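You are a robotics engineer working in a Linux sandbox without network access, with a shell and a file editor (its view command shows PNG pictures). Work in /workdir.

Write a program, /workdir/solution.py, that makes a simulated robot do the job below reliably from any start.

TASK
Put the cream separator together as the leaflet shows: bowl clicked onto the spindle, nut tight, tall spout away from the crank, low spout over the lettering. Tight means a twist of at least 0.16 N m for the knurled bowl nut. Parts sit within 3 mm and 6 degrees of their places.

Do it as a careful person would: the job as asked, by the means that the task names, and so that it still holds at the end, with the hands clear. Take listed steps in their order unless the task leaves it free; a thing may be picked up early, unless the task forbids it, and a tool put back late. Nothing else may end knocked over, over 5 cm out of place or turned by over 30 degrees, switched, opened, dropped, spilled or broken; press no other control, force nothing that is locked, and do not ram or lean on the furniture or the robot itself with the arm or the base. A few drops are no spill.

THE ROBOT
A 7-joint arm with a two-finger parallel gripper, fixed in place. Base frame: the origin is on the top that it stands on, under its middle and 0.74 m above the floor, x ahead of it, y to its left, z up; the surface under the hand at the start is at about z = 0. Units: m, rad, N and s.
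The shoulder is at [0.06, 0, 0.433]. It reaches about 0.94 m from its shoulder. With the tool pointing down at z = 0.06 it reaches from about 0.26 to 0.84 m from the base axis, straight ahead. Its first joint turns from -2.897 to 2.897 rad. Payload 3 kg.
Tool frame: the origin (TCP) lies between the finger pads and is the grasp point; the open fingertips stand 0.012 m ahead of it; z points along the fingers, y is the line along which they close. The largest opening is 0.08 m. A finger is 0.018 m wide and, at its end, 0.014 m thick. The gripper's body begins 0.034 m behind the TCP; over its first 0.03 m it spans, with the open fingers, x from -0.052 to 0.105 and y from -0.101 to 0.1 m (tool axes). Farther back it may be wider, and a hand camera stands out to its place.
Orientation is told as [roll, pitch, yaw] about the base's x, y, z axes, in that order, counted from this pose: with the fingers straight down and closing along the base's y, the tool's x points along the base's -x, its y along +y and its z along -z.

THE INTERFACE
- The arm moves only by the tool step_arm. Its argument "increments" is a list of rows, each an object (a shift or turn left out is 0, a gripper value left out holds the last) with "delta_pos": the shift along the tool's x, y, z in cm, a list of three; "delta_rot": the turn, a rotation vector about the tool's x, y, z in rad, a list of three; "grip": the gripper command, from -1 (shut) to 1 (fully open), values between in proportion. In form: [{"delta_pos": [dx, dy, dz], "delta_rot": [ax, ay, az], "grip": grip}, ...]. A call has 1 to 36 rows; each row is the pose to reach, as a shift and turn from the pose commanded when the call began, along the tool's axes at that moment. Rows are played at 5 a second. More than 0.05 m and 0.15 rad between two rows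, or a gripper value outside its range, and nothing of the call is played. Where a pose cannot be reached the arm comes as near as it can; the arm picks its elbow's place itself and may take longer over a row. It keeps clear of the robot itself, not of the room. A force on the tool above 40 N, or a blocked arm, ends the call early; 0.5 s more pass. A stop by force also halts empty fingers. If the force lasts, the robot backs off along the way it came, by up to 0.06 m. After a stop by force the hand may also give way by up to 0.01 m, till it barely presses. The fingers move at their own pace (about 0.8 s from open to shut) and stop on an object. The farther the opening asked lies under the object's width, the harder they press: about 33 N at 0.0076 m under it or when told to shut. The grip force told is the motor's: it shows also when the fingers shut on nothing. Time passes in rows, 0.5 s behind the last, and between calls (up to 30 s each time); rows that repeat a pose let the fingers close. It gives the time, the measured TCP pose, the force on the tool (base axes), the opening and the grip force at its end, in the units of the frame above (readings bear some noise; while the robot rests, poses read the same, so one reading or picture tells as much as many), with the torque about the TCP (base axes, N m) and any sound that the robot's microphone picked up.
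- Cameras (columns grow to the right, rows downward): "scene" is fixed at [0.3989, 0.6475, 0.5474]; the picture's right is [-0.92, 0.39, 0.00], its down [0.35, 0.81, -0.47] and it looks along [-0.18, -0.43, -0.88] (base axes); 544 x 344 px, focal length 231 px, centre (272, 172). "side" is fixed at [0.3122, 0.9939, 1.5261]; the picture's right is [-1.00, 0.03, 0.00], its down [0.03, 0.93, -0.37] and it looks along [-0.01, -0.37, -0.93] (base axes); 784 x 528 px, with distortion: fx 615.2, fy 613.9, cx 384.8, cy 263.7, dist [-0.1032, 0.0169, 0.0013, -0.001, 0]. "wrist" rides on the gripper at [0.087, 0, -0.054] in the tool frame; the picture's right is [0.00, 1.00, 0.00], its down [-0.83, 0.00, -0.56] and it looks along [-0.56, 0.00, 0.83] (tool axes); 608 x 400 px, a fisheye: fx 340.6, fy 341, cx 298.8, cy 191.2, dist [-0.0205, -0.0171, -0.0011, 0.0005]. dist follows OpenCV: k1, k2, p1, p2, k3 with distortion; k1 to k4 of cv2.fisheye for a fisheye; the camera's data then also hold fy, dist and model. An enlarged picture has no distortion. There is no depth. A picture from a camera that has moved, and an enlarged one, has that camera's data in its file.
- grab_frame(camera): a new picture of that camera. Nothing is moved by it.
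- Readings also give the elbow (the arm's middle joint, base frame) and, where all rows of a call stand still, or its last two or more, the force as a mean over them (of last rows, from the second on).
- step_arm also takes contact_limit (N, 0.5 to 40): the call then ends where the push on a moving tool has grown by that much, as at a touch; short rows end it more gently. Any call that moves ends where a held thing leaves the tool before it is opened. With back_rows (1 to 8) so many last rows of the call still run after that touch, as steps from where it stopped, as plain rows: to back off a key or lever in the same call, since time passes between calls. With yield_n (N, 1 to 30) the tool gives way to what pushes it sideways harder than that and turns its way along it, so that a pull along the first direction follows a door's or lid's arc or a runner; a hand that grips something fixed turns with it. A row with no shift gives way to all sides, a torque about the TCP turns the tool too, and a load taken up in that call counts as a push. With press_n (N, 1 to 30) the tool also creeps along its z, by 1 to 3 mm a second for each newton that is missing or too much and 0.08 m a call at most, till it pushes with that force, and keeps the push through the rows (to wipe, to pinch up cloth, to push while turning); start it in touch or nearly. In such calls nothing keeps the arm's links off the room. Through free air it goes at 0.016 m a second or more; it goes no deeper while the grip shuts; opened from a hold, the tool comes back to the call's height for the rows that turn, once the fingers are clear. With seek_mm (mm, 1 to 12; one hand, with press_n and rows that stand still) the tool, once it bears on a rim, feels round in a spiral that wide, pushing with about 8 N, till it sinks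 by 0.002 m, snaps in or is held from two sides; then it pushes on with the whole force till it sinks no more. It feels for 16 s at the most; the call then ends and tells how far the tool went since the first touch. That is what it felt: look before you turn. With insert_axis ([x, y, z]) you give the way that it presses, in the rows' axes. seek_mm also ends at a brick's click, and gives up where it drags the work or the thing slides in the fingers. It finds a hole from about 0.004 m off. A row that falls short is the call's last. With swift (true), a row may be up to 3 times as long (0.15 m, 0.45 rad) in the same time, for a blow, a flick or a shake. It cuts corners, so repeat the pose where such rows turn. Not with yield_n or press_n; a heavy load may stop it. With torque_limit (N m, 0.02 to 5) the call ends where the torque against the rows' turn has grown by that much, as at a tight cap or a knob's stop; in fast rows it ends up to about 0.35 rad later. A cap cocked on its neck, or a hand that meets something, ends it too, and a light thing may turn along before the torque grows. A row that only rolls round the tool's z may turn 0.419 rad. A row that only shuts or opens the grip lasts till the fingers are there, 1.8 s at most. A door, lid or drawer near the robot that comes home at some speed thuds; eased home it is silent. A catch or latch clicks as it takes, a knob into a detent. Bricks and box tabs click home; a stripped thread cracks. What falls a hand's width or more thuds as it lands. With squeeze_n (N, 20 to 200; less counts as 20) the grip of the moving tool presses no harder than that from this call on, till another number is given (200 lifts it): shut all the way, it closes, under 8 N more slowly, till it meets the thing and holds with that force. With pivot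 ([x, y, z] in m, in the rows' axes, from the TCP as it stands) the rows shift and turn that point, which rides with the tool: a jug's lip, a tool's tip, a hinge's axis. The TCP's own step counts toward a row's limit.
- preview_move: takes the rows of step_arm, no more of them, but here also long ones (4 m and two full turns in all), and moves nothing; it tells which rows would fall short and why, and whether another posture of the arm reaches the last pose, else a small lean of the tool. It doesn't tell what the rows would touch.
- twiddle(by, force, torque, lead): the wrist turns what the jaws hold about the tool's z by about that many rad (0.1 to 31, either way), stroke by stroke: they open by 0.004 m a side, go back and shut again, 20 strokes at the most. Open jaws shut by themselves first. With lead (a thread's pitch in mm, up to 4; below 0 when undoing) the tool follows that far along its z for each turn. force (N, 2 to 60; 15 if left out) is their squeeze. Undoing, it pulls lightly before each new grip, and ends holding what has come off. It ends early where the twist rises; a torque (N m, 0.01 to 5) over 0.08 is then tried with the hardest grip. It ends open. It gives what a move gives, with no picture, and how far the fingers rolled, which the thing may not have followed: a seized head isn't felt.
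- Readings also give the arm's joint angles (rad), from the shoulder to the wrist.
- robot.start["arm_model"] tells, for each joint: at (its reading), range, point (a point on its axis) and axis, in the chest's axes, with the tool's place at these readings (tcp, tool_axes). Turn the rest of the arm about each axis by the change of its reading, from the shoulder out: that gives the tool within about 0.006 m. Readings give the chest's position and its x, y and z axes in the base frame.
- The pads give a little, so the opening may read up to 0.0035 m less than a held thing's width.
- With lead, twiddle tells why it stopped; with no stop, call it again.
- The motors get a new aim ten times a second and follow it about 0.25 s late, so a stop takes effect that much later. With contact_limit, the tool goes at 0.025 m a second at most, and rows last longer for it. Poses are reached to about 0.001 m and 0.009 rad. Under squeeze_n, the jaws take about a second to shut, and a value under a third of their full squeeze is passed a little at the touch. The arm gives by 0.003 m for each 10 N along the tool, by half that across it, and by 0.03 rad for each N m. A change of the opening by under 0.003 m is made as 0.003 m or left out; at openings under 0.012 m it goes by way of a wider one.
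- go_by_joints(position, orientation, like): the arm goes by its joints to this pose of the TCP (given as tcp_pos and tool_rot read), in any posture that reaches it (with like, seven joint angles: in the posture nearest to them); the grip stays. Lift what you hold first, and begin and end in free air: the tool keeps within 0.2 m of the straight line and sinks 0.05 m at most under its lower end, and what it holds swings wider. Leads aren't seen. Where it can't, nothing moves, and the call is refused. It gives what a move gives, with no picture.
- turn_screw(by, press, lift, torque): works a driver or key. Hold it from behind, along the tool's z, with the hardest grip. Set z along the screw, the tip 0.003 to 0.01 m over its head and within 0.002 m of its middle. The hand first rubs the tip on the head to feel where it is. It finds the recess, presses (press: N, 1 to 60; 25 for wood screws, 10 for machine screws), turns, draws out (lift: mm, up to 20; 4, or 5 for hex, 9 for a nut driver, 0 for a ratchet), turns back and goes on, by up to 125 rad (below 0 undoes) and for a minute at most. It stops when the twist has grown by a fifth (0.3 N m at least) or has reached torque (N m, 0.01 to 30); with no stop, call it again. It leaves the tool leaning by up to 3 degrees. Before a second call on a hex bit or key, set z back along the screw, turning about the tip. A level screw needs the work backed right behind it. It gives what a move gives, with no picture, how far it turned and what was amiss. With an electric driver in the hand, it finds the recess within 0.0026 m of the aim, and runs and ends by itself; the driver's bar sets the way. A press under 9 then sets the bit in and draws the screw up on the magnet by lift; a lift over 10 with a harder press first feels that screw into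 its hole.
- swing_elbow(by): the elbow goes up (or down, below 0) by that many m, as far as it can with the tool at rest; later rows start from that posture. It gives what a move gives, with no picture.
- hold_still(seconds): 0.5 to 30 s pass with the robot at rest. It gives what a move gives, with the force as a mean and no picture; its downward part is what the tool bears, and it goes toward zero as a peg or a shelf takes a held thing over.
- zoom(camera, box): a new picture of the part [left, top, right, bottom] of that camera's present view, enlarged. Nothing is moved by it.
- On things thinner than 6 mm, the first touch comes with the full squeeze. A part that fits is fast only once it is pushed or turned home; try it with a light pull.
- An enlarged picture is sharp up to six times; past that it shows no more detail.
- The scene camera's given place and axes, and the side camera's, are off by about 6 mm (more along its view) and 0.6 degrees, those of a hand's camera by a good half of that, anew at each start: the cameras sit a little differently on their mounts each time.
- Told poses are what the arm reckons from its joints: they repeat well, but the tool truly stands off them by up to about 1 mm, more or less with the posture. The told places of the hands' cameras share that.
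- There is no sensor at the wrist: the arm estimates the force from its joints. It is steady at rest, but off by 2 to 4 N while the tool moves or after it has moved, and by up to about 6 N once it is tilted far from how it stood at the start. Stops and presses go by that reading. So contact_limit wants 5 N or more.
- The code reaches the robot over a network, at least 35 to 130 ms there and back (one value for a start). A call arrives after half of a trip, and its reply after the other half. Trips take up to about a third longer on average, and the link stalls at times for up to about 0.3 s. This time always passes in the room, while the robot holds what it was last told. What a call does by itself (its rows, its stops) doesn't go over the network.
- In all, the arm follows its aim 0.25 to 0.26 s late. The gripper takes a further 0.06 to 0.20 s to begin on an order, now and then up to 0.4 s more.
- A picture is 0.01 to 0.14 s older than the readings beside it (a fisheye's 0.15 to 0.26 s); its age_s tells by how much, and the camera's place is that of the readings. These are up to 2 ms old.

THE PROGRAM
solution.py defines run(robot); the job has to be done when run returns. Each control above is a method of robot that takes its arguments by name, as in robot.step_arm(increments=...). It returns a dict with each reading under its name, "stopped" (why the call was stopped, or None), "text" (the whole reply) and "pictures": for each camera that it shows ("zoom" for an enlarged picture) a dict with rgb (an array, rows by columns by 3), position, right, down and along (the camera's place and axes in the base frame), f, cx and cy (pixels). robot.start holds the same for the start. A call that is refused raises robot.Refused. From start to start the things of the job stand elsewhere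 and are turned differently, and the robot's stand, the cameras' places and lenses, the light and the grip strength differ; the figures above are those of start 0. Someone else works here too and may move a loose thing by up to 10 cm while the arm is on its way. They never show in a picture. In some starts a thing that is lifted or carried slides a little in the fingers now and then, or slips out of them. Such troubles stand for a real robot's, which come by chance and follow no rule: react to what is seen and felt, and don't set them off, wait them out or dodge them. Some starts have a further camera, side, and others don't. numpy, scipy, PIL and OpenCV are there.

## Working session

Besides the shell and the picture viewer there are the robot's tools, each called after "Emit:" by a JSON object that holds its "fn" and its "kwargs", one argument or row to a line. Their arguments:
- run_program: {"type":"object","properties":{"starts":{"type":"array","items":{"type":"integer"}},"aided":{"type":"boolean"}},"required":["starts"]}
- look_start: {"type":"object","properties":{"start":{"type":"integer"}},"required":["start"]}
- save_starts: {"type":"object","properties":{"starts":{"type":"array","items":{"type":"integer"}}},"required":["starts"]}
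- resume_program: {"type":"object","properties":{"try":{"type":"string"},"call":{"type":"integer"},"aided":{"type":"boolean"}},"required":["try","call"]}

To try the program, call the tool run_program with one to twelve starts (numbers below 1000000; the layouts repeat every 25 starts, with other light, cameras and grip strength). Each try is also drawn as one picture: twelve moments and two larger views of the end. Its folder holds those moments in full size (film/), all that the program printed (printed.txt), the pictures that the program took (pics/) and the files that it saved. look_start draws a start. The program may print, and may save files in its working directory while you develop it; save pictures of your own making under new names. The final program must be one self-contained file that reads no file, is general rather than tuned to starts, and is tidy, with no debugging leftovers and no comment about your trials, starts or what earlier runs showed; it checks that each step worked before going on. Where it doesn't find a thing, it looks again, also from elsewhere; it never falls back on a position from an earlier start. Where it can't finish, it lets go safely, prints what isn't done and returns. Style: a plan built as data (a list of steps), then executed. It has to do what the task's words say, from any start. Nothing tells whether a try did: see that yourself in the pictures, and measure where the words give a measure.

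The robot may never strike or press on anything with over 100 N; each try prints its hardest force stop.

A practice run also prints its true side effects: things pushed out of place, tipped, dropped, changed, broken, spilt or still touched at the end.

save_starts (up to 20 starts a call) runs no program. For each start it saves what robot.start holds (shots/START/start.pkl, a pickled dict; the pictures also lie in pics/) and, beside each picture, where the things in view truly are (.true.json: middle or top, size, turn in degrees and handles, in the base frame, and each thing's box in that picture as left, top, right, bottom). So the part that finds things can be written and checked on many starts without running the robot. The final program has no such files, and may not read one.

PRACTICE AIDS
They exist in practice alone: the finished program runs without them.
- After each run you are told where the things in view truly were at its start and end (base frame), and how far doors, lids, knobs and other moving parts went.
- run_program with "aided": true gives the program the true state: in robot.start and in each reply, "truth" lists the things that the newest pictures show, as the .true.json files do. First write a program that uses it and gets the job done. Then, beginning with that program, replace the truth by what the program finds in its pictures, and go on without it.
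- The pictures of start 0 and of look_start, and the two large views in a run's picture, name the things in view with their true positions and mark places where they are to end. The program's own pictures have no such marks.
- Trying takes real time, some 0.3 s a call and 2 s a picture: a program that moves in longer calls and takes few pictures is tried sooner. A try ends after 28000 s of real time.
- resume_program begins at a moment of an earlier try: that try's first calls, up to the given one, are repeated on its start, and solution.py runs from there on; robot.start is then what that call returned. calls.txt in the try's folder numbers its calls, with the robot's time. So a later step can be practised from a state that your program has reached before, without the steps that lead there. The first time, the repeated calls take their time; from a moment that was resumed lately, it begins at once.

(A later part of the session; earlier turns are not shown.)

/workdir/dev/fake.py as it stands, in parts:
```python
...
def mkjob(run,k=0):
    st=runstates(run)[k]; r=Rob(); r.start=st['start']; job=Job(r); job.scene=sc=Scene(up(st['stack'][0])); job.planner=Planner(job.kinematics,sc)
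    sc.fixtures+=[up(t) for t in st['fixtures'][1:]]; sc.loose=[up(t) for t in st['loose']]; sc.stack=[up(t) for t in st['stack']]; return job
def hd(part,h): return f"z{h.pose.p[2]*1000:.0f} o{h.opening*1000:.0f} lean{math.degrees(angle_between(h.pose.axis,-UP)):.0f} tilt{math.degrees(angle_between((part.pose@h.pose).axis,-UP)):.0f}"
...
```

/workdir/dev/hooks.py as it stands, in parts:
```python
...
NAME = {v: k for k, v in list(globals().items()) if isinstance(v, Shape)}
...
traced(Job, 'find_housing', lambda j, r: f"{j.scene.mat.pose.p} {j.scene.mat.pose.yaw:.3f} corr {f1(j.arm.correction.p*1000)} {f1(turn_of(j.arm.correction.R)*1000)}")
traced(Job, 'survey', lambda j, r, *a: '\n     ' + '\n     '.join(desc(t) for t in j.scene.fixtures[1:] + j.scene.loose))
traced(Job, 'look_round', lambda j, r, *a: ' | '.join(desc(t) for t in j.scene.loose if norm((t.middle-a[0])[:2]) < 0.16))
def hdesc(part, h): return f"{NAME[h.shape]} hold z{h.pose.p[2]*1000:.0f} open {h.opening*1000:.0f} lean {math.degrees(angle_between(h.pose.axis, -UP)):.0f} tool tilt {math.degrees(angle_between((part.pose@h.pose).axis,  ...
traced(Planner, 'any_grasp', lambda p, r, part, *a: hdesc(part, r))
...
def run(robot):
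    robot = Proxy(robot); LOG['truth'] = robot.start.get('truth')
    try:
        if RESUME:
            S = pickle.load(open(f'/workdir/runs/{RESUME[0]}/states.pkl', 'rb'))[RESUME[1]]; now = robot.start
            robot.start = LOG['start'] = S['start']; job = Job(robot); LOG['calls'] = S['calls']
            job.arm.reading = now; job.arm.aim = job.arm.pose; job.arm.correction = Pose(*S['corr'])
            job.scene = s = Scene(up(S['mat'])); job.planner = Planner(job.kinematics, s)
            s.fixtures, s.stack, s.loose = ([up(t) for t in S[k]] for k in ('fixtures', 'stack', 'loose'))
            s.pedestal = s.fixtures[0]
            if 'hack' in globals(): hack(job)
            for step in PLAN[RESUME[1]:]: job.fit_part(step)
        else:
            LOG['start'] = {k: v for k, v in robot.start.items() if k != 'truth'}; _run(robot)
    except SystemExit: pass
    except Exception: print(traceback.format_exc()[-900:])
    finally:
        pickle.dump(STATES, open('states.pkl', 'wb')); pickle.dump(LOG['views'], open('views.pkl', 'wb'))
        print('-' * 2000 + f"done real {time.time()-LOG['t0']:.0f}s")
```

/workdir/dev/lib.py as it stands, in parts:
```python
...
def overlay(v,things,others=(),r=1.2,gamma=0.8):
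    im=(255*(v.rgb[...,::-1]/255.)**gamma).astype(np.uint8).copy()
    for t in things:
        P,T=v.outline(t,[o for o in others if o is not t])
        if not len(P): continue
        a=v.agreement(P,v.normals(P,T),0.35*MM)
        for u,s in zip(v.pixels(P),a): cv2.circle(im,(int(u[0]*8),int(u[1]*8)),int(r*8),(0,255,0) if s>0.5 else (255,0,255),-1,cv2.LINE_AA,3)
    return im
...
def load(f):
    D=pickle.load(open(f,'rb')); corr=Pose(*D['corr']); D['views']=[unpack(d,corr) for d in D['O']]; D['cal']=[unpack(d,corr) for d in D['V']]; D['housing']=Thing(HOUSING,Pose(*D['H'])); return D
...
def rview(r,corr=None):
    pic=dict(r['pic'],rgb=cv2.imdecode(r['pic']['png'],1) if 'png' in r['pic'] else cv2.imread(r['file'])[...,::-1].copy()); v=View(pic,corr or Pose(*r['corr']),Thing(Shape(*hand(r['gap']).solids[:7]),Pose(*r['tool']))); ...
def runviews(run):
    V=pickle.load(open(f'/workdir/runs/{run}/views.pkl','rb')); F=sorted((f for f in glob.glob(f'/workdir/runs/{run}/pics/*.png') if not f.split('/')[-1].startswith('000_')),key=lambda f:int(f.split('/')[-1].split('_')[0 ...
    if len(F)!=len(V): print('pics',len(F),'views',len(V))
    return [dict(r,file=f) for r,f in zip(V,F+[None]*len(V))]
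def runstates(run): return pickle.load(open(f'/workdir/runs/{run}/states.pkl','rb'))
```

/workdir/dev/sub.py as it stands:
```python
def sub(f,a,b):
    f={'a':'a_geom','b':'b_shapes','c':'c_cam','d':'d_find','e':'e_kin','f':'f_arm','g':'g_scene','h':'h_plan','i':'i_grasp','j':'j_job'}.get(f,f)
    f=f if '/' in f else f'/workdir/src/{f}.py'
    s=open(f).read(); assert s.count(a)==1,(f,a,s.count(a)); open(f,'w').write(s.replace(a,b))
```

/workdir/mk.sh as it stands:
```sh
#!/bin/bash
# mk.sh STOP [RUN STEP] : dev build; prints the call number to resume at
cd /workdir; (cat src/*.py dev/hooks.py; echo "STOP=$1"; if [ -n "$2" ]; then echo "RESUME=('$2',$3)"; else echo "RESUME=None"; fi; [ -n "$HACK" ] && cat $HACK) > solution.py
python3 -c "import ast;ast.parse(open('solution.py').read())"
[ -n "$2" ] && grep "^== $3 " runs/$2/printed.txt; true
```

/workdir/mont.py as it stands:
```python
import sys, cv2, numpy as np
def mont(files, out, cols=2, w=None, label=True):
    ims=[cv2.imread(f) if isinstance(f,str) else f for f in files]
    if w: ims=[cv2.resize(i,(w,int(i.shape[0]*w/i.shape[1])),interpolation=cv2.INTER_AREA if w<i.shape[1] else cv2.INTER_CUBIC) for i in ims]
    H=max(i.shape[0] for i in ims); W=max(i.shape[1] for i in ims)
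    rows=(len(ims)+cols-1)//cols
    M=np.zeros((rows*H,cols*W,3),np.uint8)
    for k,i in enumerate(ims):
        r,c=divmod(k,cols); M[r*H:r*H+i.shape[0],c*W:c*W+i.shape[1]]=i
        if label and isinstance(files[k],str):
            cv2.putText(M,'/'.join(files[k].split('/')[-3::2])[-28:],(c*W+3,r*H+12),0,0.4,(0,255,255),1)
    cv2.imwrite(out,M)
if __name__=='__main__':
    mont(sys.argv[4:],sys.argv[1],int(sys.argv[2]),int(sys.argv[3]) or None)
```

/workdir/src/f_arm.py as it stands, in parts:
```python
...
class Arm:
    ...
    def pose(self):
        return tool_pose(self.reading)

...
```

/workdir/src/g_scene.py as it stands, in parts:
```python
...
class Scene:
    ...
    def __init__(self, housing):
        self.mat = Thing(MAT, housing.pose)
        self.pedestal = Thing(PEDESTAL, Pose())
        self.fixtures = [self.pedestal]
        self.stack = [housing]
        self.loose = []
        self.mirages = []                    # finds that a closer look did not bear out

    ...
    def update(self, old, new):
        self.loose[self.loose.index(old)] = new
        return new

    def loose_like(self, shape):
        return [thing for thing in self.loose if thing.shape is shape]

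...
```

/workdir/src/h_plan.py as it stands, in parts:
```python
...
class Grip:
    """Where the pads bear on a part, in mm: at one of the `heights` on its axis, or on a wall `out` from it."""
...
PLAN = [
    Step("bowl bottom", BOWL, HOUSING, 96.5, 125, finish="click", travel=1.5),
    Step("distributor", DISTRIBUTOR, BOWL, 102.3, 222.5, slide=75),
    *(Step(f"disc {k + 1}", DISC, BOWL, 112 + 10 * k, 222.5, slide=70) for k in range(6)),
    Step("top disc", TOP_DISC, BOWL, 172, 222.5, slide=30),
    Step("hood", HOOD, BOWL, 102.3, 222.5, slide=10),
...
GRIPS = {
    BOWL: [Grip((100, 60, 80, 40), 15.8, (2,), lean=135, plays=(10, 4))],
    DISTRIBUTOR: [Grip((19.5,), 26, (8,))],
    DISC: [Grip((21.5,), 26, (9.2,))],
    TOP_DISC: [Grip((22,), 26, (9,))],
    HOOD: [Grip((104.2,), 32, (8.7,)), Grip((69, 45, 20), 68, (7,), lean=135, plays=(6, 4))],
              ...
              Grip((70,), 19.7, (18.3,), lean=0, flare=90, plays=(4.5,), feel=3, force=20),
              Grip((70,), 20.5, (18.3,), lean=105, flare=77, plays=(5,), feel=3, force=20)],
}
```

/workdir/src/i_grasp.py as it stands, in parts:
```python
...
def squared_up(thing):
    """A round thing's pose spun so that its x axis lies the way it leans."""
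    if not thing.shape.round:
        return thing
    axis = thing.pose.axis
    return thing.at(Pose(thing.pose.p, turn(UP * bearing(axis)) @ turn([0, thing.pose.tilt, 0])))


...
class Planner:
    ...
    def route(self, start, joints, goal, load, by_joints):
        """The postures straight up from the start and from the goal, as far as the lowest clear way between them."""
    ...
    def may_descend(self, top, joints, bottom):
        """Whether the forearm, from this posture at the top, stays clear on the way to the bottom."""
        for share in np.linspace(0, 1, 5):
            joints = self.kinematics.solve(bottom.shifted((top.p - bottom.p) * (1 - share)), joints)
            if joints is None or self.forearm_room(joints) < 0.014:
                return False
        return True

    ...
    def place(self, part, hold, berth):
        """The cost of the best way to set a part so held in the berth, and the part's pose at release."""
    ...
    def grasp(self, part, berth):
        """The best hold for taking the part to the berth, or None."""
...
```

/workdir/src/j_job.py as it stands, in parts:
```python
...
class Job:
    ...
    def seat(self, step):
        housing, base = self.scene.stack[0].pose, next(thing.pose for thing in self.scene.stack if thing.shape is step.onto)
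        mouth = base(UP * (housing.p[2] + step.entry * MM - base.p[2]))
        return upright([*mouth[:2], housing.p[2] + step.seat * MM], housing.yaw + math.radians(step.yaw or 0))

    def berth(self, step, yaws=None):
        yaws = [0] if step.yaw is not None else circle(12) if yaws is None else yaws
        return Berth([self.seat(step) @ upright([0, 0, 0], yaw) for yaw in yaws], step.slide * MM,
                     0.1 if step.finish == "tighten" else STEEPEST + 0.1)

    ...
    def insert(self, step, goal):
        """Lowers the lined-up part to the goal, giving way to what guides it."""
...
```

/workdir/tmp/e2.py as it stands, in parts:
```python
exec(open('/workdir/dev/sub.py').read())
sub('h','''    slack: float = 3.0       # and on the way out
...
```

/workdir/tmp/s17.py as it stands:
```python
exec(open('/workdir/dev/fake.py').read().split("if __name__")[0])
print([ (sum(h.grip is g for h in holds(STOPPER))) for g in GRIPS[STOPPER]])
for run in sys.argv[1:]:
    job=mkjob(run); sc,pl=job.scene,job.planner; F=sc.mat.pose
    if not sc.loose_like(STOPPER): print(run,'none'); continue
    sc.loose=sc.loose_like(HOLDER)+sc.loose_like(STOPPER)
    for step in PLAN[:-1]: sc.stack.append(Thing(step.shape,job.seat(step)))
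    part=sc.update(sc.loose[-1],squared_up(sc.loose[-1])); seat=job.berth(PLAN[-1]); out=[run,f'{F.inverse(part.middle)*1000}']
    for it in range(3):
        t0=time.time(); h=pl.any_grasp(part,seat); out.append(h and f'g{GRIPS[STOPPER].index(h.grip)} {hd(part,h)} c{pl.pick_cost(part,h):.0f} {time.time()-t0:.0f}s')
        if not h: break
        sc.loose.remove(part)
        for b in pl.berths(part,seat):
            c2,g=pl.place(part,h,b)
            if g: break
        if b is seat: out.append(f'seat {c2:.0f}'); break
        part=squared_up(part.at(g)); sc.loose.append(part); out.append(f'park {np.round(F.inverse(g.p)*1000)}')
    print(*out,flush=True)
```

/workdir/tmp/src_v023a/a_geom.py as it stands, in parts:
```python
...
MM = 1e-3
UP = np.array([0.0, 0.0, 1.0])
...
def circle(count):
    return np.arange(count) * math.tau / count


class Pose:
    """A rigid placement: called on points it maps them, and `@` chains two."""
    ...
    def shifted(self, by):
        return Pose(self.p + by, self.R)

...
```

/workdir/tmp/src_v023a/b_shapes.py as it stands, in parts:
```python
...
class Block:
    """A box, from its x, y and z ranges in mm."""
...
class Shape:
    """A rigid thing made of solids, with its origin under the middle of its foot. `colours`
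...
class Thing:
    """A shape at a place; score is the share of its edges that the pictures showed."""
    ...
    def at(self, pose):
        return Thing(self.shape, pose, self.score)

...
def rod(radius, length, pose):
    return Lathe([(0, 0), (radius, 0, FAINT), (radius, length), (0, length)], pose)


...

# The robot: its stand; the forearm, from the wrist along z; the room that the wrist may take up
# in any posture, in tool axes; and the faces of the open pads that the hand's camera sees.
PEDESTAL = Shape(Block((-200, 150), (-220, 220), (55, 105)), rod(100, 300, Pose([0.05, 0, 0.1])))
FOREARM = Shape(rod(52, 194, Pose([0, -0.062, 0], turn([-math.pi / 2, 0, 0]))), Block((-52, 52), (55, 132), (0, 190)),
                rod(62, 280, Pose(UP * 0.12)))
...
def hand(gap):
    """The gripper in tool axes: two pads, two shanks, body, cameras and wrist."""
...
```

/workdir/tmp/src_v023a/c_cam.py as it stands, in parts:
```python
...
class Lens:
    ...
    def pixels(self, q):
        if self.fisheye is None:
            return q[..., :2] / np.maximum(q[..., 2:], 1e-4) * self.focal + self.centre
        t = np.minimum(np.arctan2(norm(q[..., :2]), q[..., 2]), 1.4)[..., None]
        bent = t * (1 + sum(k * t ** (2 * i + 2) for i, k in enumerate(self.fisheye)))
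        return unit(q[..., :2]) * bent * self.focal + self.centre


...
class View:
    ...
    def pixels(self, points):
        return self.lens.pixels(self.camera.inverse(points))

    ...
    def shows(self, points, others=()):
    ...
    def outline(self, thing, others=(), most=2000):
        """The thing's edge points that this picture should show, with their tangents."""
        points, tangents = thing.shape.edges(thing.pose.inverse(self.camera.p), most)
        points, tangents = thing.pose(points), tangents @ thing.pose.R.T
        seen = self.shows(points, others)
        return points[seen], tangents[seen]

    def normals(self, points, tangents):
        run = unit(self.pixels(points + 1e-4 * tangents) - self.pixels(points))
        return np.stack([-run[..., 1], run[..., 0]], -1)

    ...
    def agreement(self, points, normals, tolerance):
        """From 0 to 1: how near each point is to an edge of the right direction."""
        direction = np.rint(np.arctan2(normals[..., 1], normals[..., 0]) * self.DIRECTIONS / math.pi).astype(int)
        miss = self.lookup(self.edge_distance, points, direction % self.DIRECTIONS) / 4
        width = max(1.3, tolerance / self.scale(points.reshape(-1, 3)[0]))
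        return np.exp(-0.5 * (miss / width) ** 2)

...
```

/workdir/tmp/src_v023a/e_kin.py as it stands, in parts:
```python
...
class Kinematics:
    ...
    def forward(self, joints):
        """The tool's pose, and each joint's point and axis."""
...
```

View /workdir/tmp/m.png

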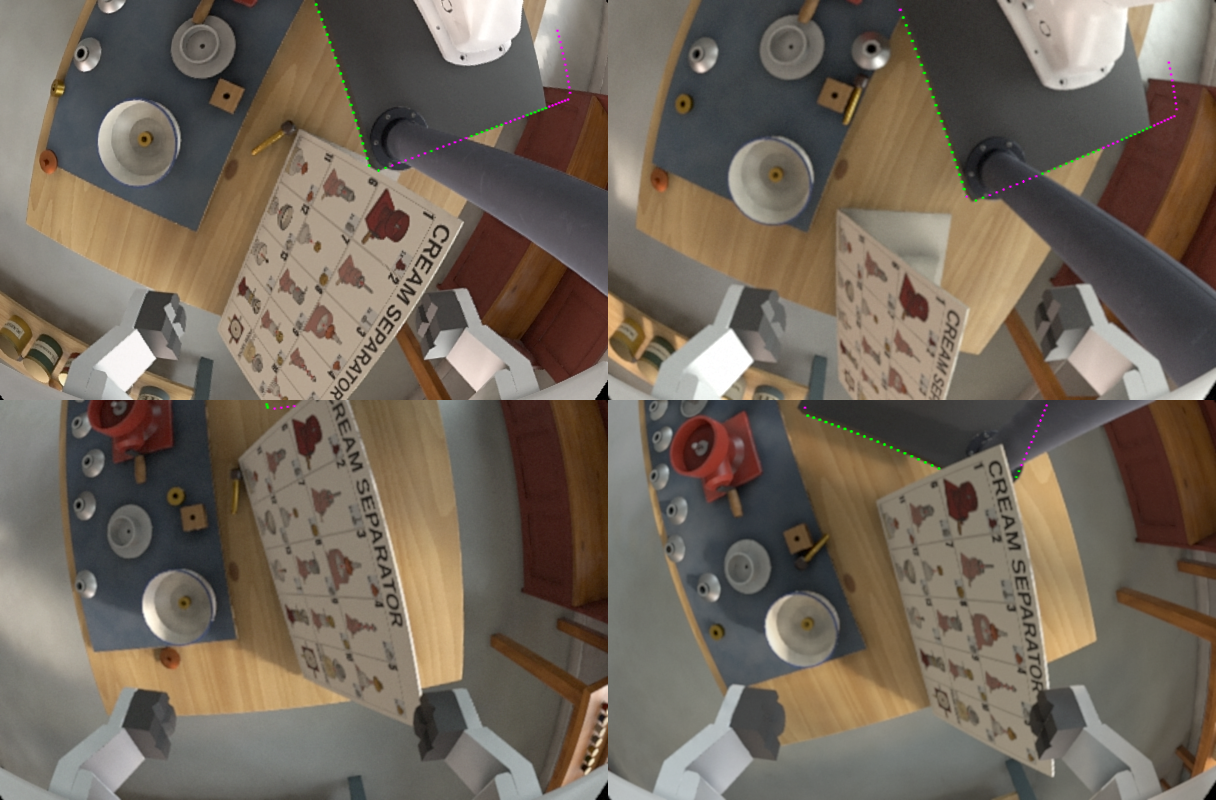

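```bash
cd /workdir && python3 mont.py tmp/m.png 2 700 shots/8/pics/000_side.png shots/8/pics/000_scene.png shots/0/pics/000_side.png shots/0/pics/000_scene.png; python3 - <<'EOF'
import json,glob
for s in range(20):
    o=[]
    for c in ('scene','side'):
        try: d=json.load(open(f'/workdir/shots/{s}/pics/000_{c}.json')); o.append([round(x,2) for x in d['position']])
        except Exception as e: o.append(None)
    print(s,o,end='; ')
EOF
```

```text
0 [[0.4, 0.65, 0.55], [0.31, 0.99, 1.53]]; 1 [[0.4, 0.65, 0.55], [0.09, 0.63, 1.34]]; 2 [[0.22, 0.65, 0.55], [0.64, 0.63, 1.55]]; 3 [[0.22, 0.65, 0.71], [0.88, 0.12, 1.52]]; 4 [[0.22, -0.5, 0.55], [0.65, -0.34, 1.25]]; 5 [[0.05, 0.5, 0.71], [0.41, 0.57, 1.22]]; 6 [[0.22, 0.65, 0.71], [0.81, 0.23, 1.18]]; 7 [[0.22, 0.65, 0.71], [0.32, 0.67, 1.21]]; 8 [[0.4, 0.5, 0.71], [0.3, 0.3, 1.3]]; 9 [[0.22, 0.65, 0.55], [0.73, 0.26, 1.22]]; 10 [[0.4, 0.65, 0.71], [0.38, 0.65, 1.24]]; 11 [[0.4, 0.5, 0.71], [0.48, 0.5, 1.24]]; 12 [[0.4, 0.5, 0.71], [0.75, 0.63, 1.56]]; 13 [[0.22, 0.5, 0.71], [0.39, 0.8, 1.19]]; 14 [[0.4, 0.65, 0.71], [0.74, 0.72, 1.54]]; 15 [[0.4, -0.65, 0.71], [0.88, 0.54, 1.51]]; 16 [[0.4, 0.65, 0.71], [0.7, 0.54, 1.2]]; 17 [[0.22, 0.5, 0.55], [0.97, 0.44, 1.49]]; 18 [[0.4, 0.5, 0.71], [0.49, 0.42, 1.29]]; 19 [[0.4, 0.5, 0.55], [0.25, 0.83, 1.54]]; 
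```

View /workdir/tmp/m.png

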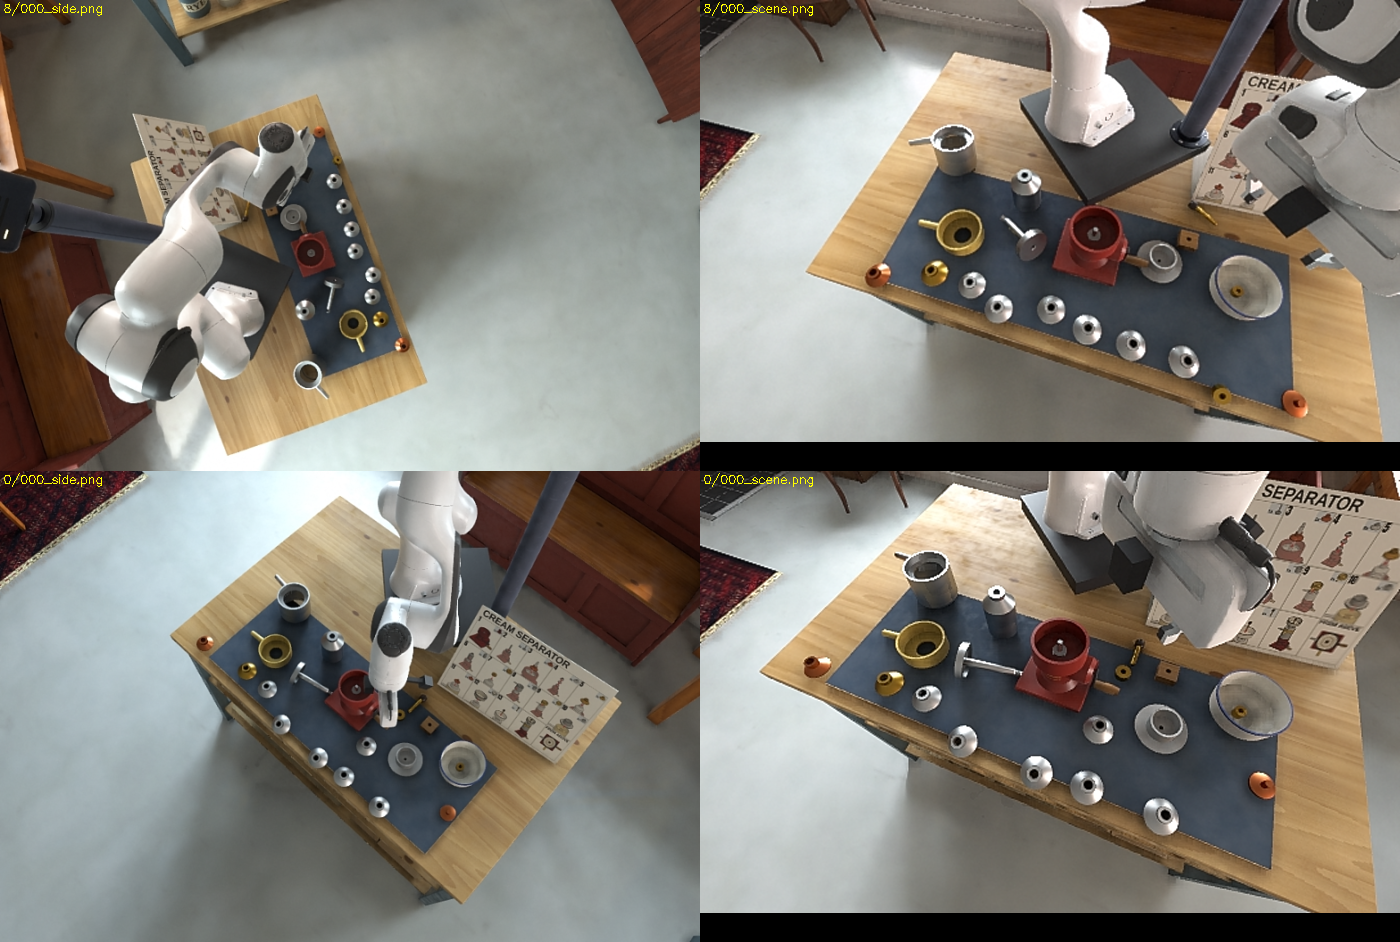

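```bash
cd /workdir && cat > tmp/s19.py <<'EOF'
exec(open('/workdir/dev/fake.py').read().split("if __name__")[0])
D=[]
for run in sys.argv[1:]:
    job=mkjob(run); sc=job.scene; V=runviews(run); calls=runstates(run)[0]['calls']
    rs=[r for r in V if 17<r['call']<=calls and r['pic'].get('model')=='fisheye']
    D+=[(rview(r),sc.stack+sc.fixtures[1:]+[Thing(Shape(rod(90,300,Pose([0.05,0,0.105]))),Pose())]) for r in rs]
def score(t,tol):
    m=[v.agreement(P,v.normals(P,T),tol)-0.35 for v,o in D for P,T in [v.outline(t,o,400)] if len(P)]
    return np.concatenate(m).sum()
def opt(mk,x):
    x=np.array(x,float); rng=np.random.default_rng(0)
    for st in (8,4,2,1):
        f=lambda x: score(Thing(mk(x),Pose()),st*0.6*MM); b=f(x)
        for it in range(90):
            y=x+st*rng.normal(size=len(x))*(rng.random(len(x))<0.5); s=f(y)
            if s>b: x,b=y,s
    print(np.round(x),round(b),flush=True); return x
mk=lambda x: Shape(Block((x[0],x[1]),(x[2],x[3]),(x[4],x[5])))
x=opt(mk,[-200,125,-170,220,65,98])
mp=lambda x: Shape(rod(x[2],700,Pose([x[0]*MM,x[1]*MM,0.13])))
y=opt(mp,[-165,185,25])
ts=[Thing(mk(x),Pose()),Thing(mp(y),Pose())]
D.sort(key=lambda d:-len(d[0].outline(ts[0],d[1])[0])); ims=[overlay(v,ts,o,r=0.7) for v,o in D[:4]]
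cv2.imwrite('tmp/m.png',np.vstack([np.hstack(ims[:2]),np.hstack(ims[2:4])]))
EOF
python3 tmp/s19.py 022_start8 022_start1 022_start14 022_start16
```

```text
[-205.  130. -154.  217.   79.   79.] 121Traceback (most recent call last):
  File "/workdir/tmp/s19.py", line 21, in <module>
    y=opt(mp,[-165,185,25])
  File "/workdir/tmp/s19.py", line 15, in opt
    y=x+st*rng.normal(size=len(x))*(rng.random(len(x))<0.5); s=f(y)
                                                               ~^^^
  File "/workdir/tmp/s19.py", line 13, in <lambda>
    f=lambda x: score(Thing(mk(x),Pose()),st*0.6*MM); b=f(x)
                ~~~~~^^^^^^^^^^^^^^^^^^^^^^^^^^^^^^^
  File "/workdir/tmp/s19.py", line 8, in score
    m=[v.agreement(P,v.normals(P,T),tol)-0.35 for v,o in D for P,T in [v.outline(t,o,400)] if len(P)]
                                                                       ~~~~~~~~~^^^^^^^^^
  File "/workdir/src/c_cam.py", line 82, in outline
    points, tangents = thing.shape.edges(thing.pose.inverse(self.camera.p), most)
                       ~~~~~~~~~~~~~~~~~^^^^^^^^^^^^^^^^^^^^^^^^^^^^^^^^^^^^^^^^^
  File "/workdir/src/b_shapes.py", line 158, in edges
    points, tangents = map(np.concatenate, zip(*(solid.edges(eye) for solid in self.solids)))
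                                           ~~~^^^^^^^^^^^^^^^^^^^^^^^^^^^^^^^^^^^^^^^^^^^^^^
  File "/workdir/src/b_shapes.py", line 158, in <genexpr>
    points, tangents = map(np.concatenate, zip(*(solid.edges(eye) for solid in self.solids)))
                                                 ~~~~~~~~~~~^^^^^
  File "/workdir/src/b_shapes.py", line 25, in edges
    lines = [self.ring(r, z, int(330 * math.sqrt(r))) for (r, z), faint in zip(self.corners, self.faint) if not faint]
                                       ~~~~~~~~~^^^
ValueError: math domain error
```

View /workdir/tmp/m.png

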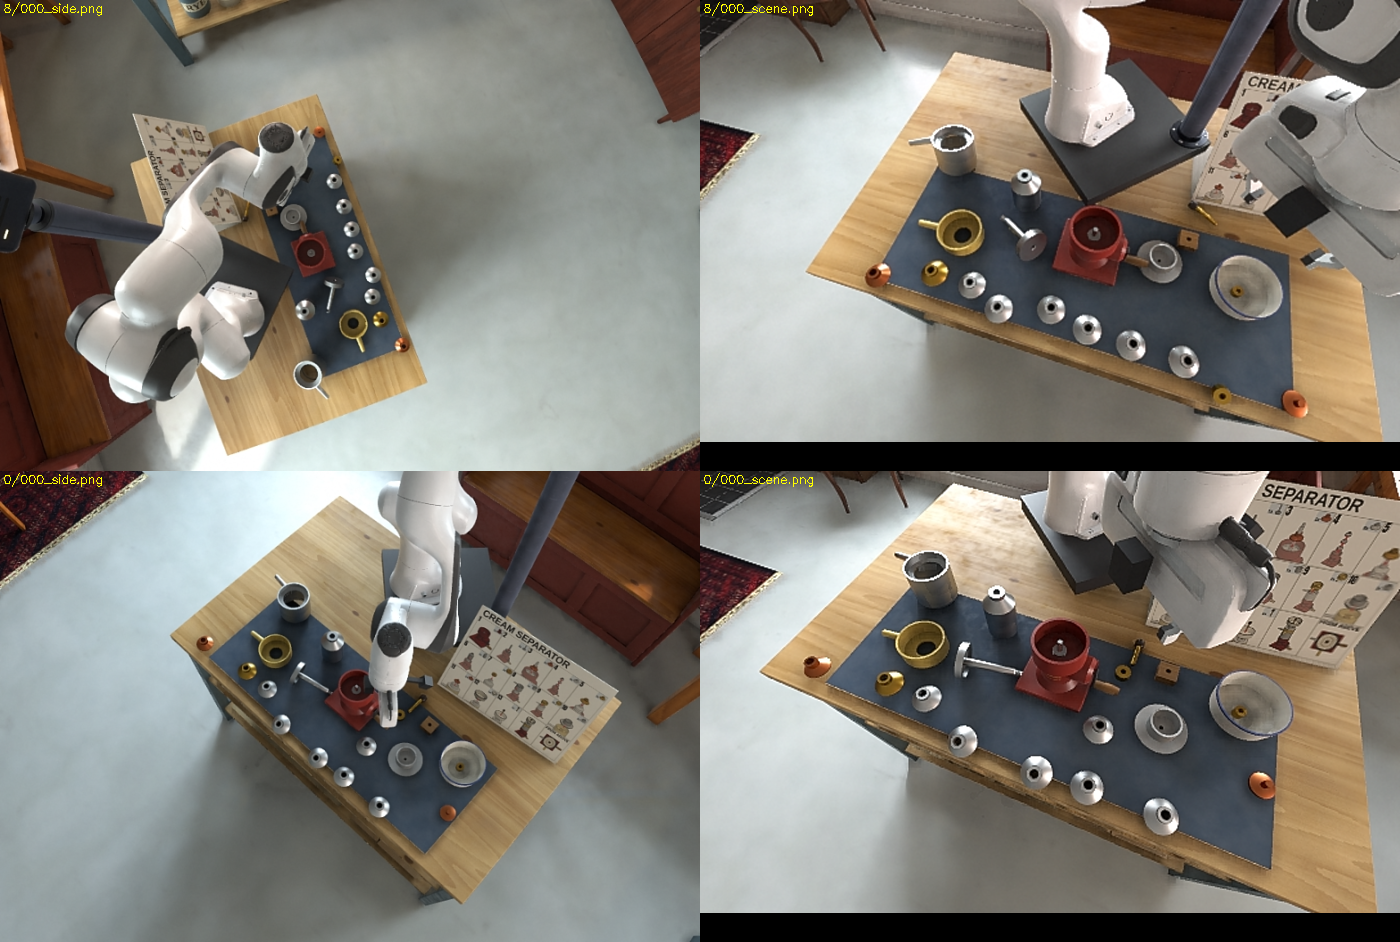

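```bash
cd /workdir && cat > tmp/s20.py <<'EOF'
exec(open('/workdir/dev/fake.py').read().split("if __name__")[0])
# orthographic top views of the plane z=0.1, from wrist pictures
xs=np.arange(-0.26,0.2,0.001); ys=np.arange(-0.24,0.28,0.001); G=np.stack(np.meshgrid(xs,ys[::-1],[0.1]),-1)[:,:,0]
ims=[]
for run in ('022_start8','022_start1','022_start16'):
    V=runviews(run); calls=runstates(run)[0]['calls']
    vs=[rview(r) for r in V if 17<r['call']<=calls and r['pic'].get('model')=='fisheye']
    vs.sort(key=lambda v:-v.shows(G[::20,::20].reshape(-1,3)).mean())
    for v in vs[:2]:
        uv=np.float32(v.pixels(G)); im=cv2.remap((255*(v.rgb[...,::-1]/255.)**0.7).astype(np.uint8),uv[...,0],uv[...,1],cv2.INTER_CUBIC)
        P=lambda x,y:(int(x+260),int(280-y))
        cv2.rectangle(im,P(-200,220),P(150,-220),(255,0,255),1); cv2.rectangle(im,P(-190,210),P(120,-120),(0,255,0),1); cv2.circle(im,P(-160,180),25,(0,255,255),1); ims.append(im)
cv2.imwrite('tmp/m.png',np.vstack([np.hstack(ims[:3]),np.hstack(ims[3:6])]))
EOF
python3 tmp/s20.py
```

```text
Traceback (most recent call last):
  File "/workdir/tmp/s20.py", line 13, in <module>
    cv2.imwrite('tmp/m.png',np.vstack([np.hstack(ims[:3]),np.hstack(ims[3:6])]))
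                                                          ~~~~~~~~~^^^^^^^^^^
ValueError: need at least one array to concatenate
```

View /workdir/tmp/m.png

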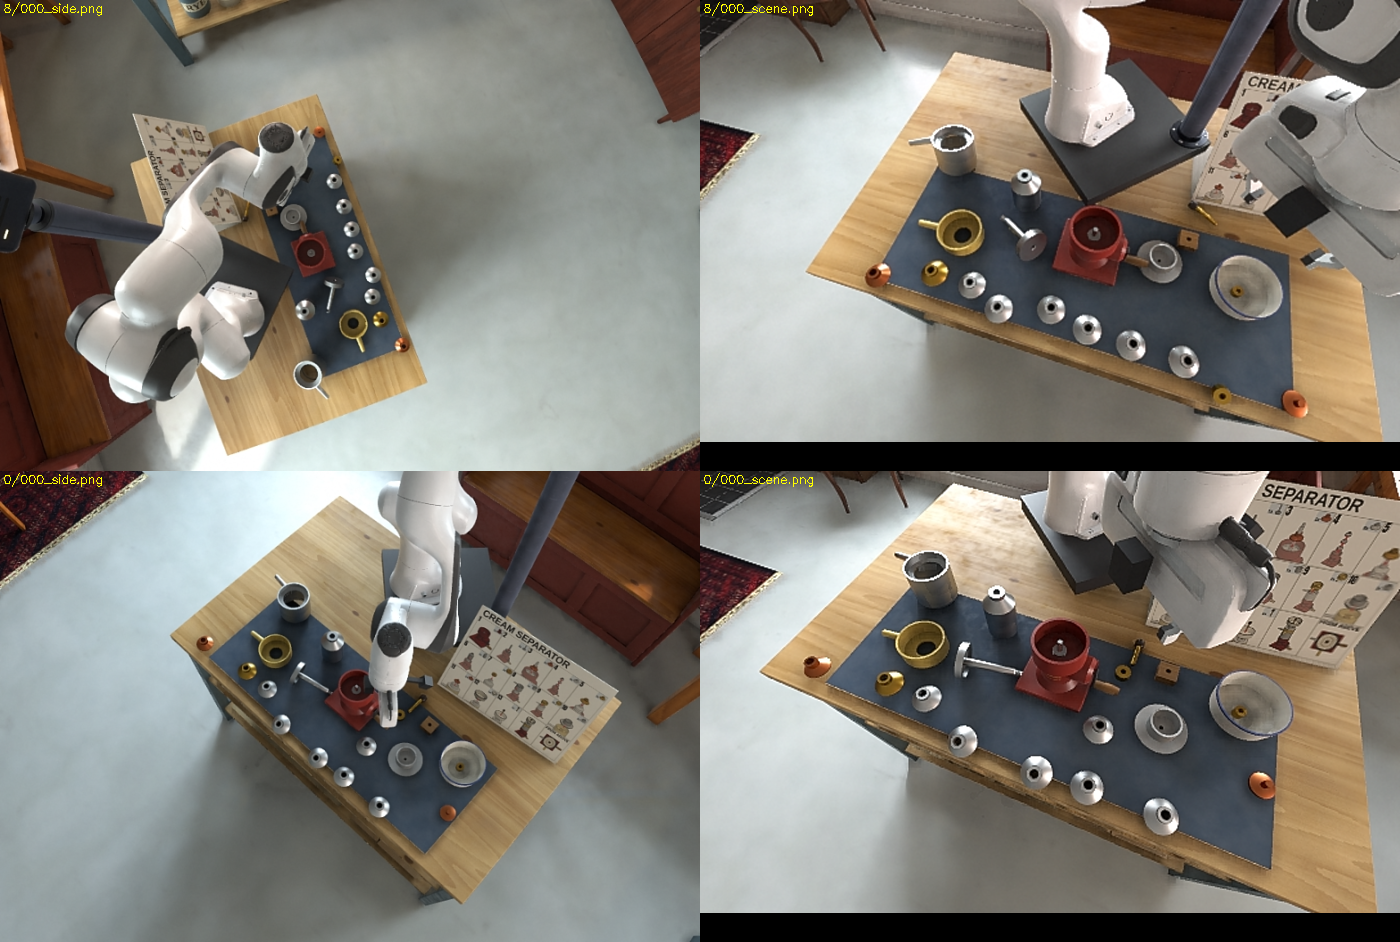

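```bash
cd /workdir && sed -i "s/ and r\['pic'\].get('model')=='fisheye'//" tmp/s20.py && python3 tmp/s20.py && echo ok
```

```text
ok
```

View /workdir/tmp/m.png

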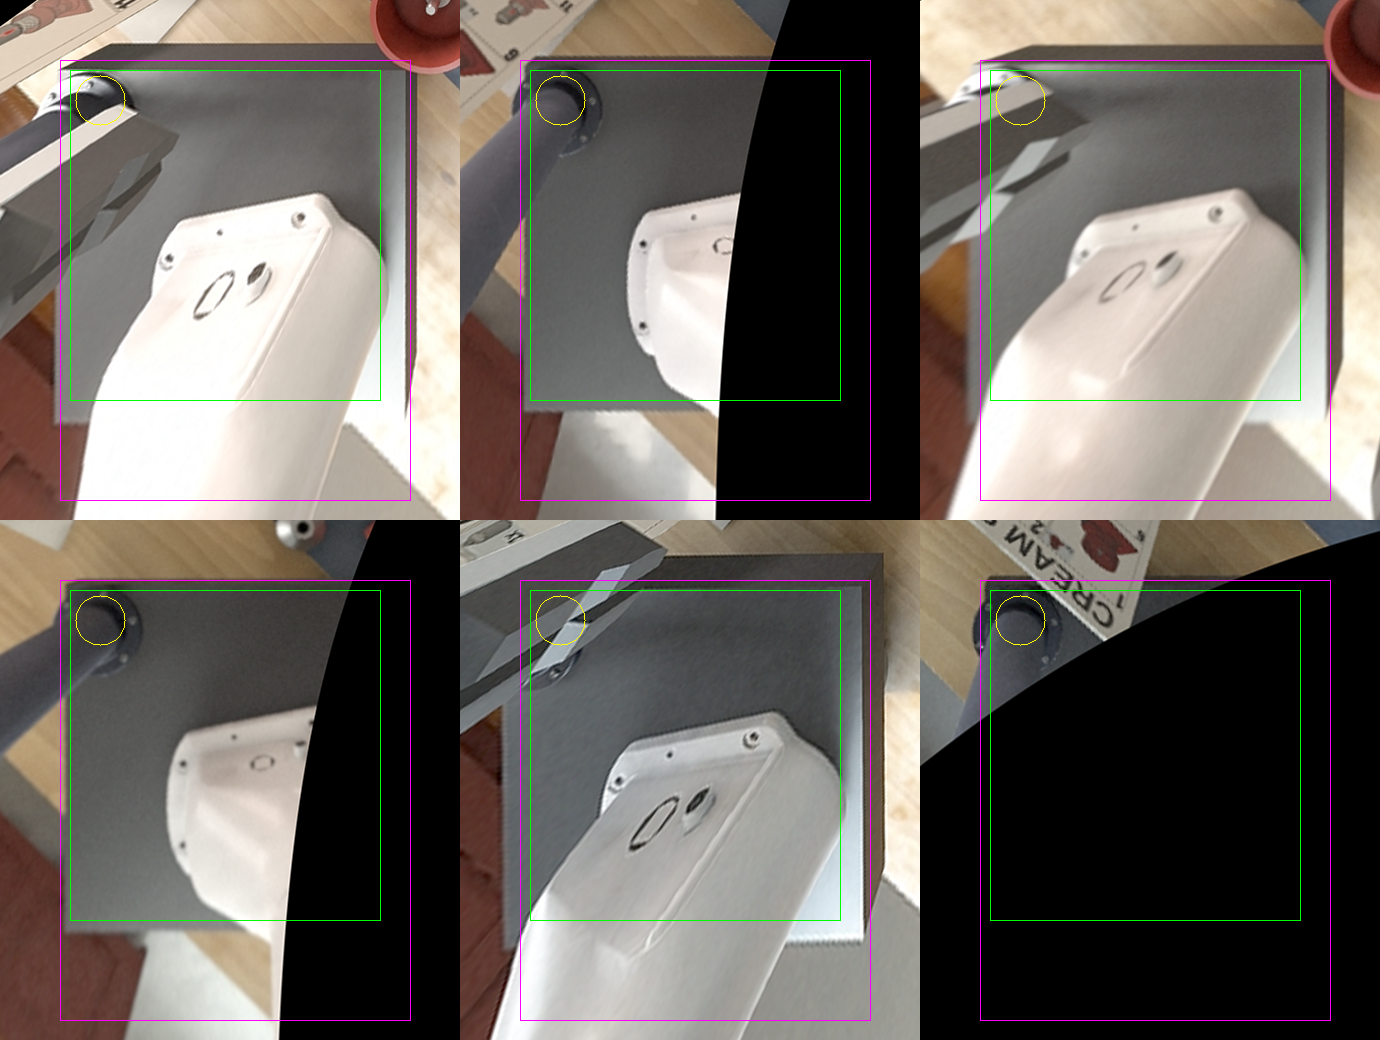

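```bash
cd /workdir && cat > tmp/e3.py <<'EOF'
exec(open('/workdir/dev/sub.py').read())
sub('h','''              Grip((70,), 20.5, (18.3,), lean=105, flare=77, plays=(5,), feel=3, force=20)],''','''              Grip((70,), 20.5, (18.3,), lean=105, flare=77, plays=(5,), feel=3, force=20),
              Grip((73,), 24.8, (3, 6, 9), lean=135, out=1.4, flare=25, plays=(4,)),
              Grip((75,), 24.4, (3, 6, 9), lean=135, out=5, flare=45, plays=(4,))],''')
sub('b','''PEDESTAL = Shape(Block((-200, 150), (-220, 220), (55, 105)), rod(100, 300, Pose([0.05, 0, 0.1])))
''','''PEDESTAL = Shape(Block((-200, 150), (-140, 220), (55, 105)), rod(100, 300, Pose([0.05, 0, 0.1])))
MAST = Shape(rod(32, 900, Pose([-0.16, 0.18, 0.1])))
''')
sub('b',"# The robot: its stand; the forearm,","# The robot: its stand and mast; the forearm,")
sub('g',"self.fixtures = [self.pedestal]","self.fixtures = [self.pedestal, Thing(MAST, Pose())]")
sub('/workdir/dev/hooks.py',"j.scene.fixtures[1:] + j.scene.loose","j.scene.fixtures[2:] + j.scene.loose")
sub('/workdir/dev/hooks.py',"            s.pedestal = s.fixtures[0]\n","            s.pedestal = s.fixtures[0]\n            if len(s.fixtures) == 2: s.fixtures.insert(1, Thing(MAST, Pose()))\n")
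sub('/workdir/dev/fake.py',"st['fixtures'][1:]]","st['fixtures'][-1:]]")
sub('/workdir/dev/hooks.py',"""return f"{NAME[h.shape]} hold z""","""return f"{NAME[h.shape]} grip {GRIPS[h.shape].index(h.grip)} z""")
sub('/workdir/dev/hooks.py',"'-' * 2000","'-' * 1 + ' ' * 2000")
EOF
python3 tmp/e3.py && python3 tmp/s17.py 022_start8 && cat > tmp/s21.py <<'EOF'
exec(open('/workdir/dev/fake.py').read().split("if __name__")[0])
# routes: hover over each loose part <-> over the seat
for run in sys.argv[1:]:
    job=mkjob(run); sc,pl,K=job.scene,job.planner,job.kinematics; out=[]; joints=np.array(job.arm.reading['joint angles']); T=time.time()
    for step in PLAN:
        if not sc.loose_like(step.shape): continue
        part=sc.update(sc.loose_like(step.shape)[0],squared_up(sc.loose_like(step.shape)[0])); seat=job.berth(step); h=pl.grasp(part,seat) if part.pose.tilt<1 else None
        if h:
            tool=part.pose@h.pose; top=tool.shifted(UP*0.05); sc.loose.remove(part); g=pl.place(part,h,seat)[1]; over=g.shifted(UP*(step.entry-step.seat+22)*MM)@h.pose
            load=[Thing(hand(0.04),Pose())]; o=step.name
            for goal,ld,bottom in ((top,load,tool),(over,load+[part.at(h.pose.inverse)],g@h.pose)):
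                r=pl.route(K.forward(joints)[0],joints,goal,ld,False); m='r'
                if not r or any(map(K.cramp,r[0]+r[1])): r=pl.route(K.forward(joints)[0],joints,goal,ld,True); m='J' if r else 'NONE'
                if r: joints=r[1][0]; m+='' if pl.may_descend(K.forward(r[1][-1])[0],r[1][-1],bottom) else '!'
                o+=' '+m
            if o[-4:]!=' r r': out.append(o)
        else: sc.loose.remove(part)
        sc.stack.append(Thing(step.shape,job.seat(step)))
    print(run,out,f'{time.time()-T:.0f}s',flush=True)
EOF
(python3 tmp/s21.py 022_start9 022_start14 022_start1 > tmp/f1.txt 2>&1 &); python3 tmp/s21.py 022_start8 022_start16 022_start3; sleep 10; cat tmp/f1.txt
```

```text
[5232, 1344, 48, 624, 2736, 2736]
022_start8 [242.078 182.871  -1.26 ] g5 z73 o32 lean101 tilt30 c6 11s park [356. 120.   7.] g0 z74 o34 lean45 tilt41 c0 0s seat 1
022_start8 ['nut r J', 'tall spout J J'] 70s
022_start16 ['hood J J', 'float chamber J! J'] 37s
022_start3 ['hood J J', 'nut J J', 'tall spout r J', 'low spout J J'] 36s
022_start9 ['disc 6 J! J', 'top disc J J', 'tall spout r J', 'low spout J r'] 35s
022_start14 [] 38s
```

```bash
cd /workdir && ./mk.sh 99
```

```text
(no output)
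```

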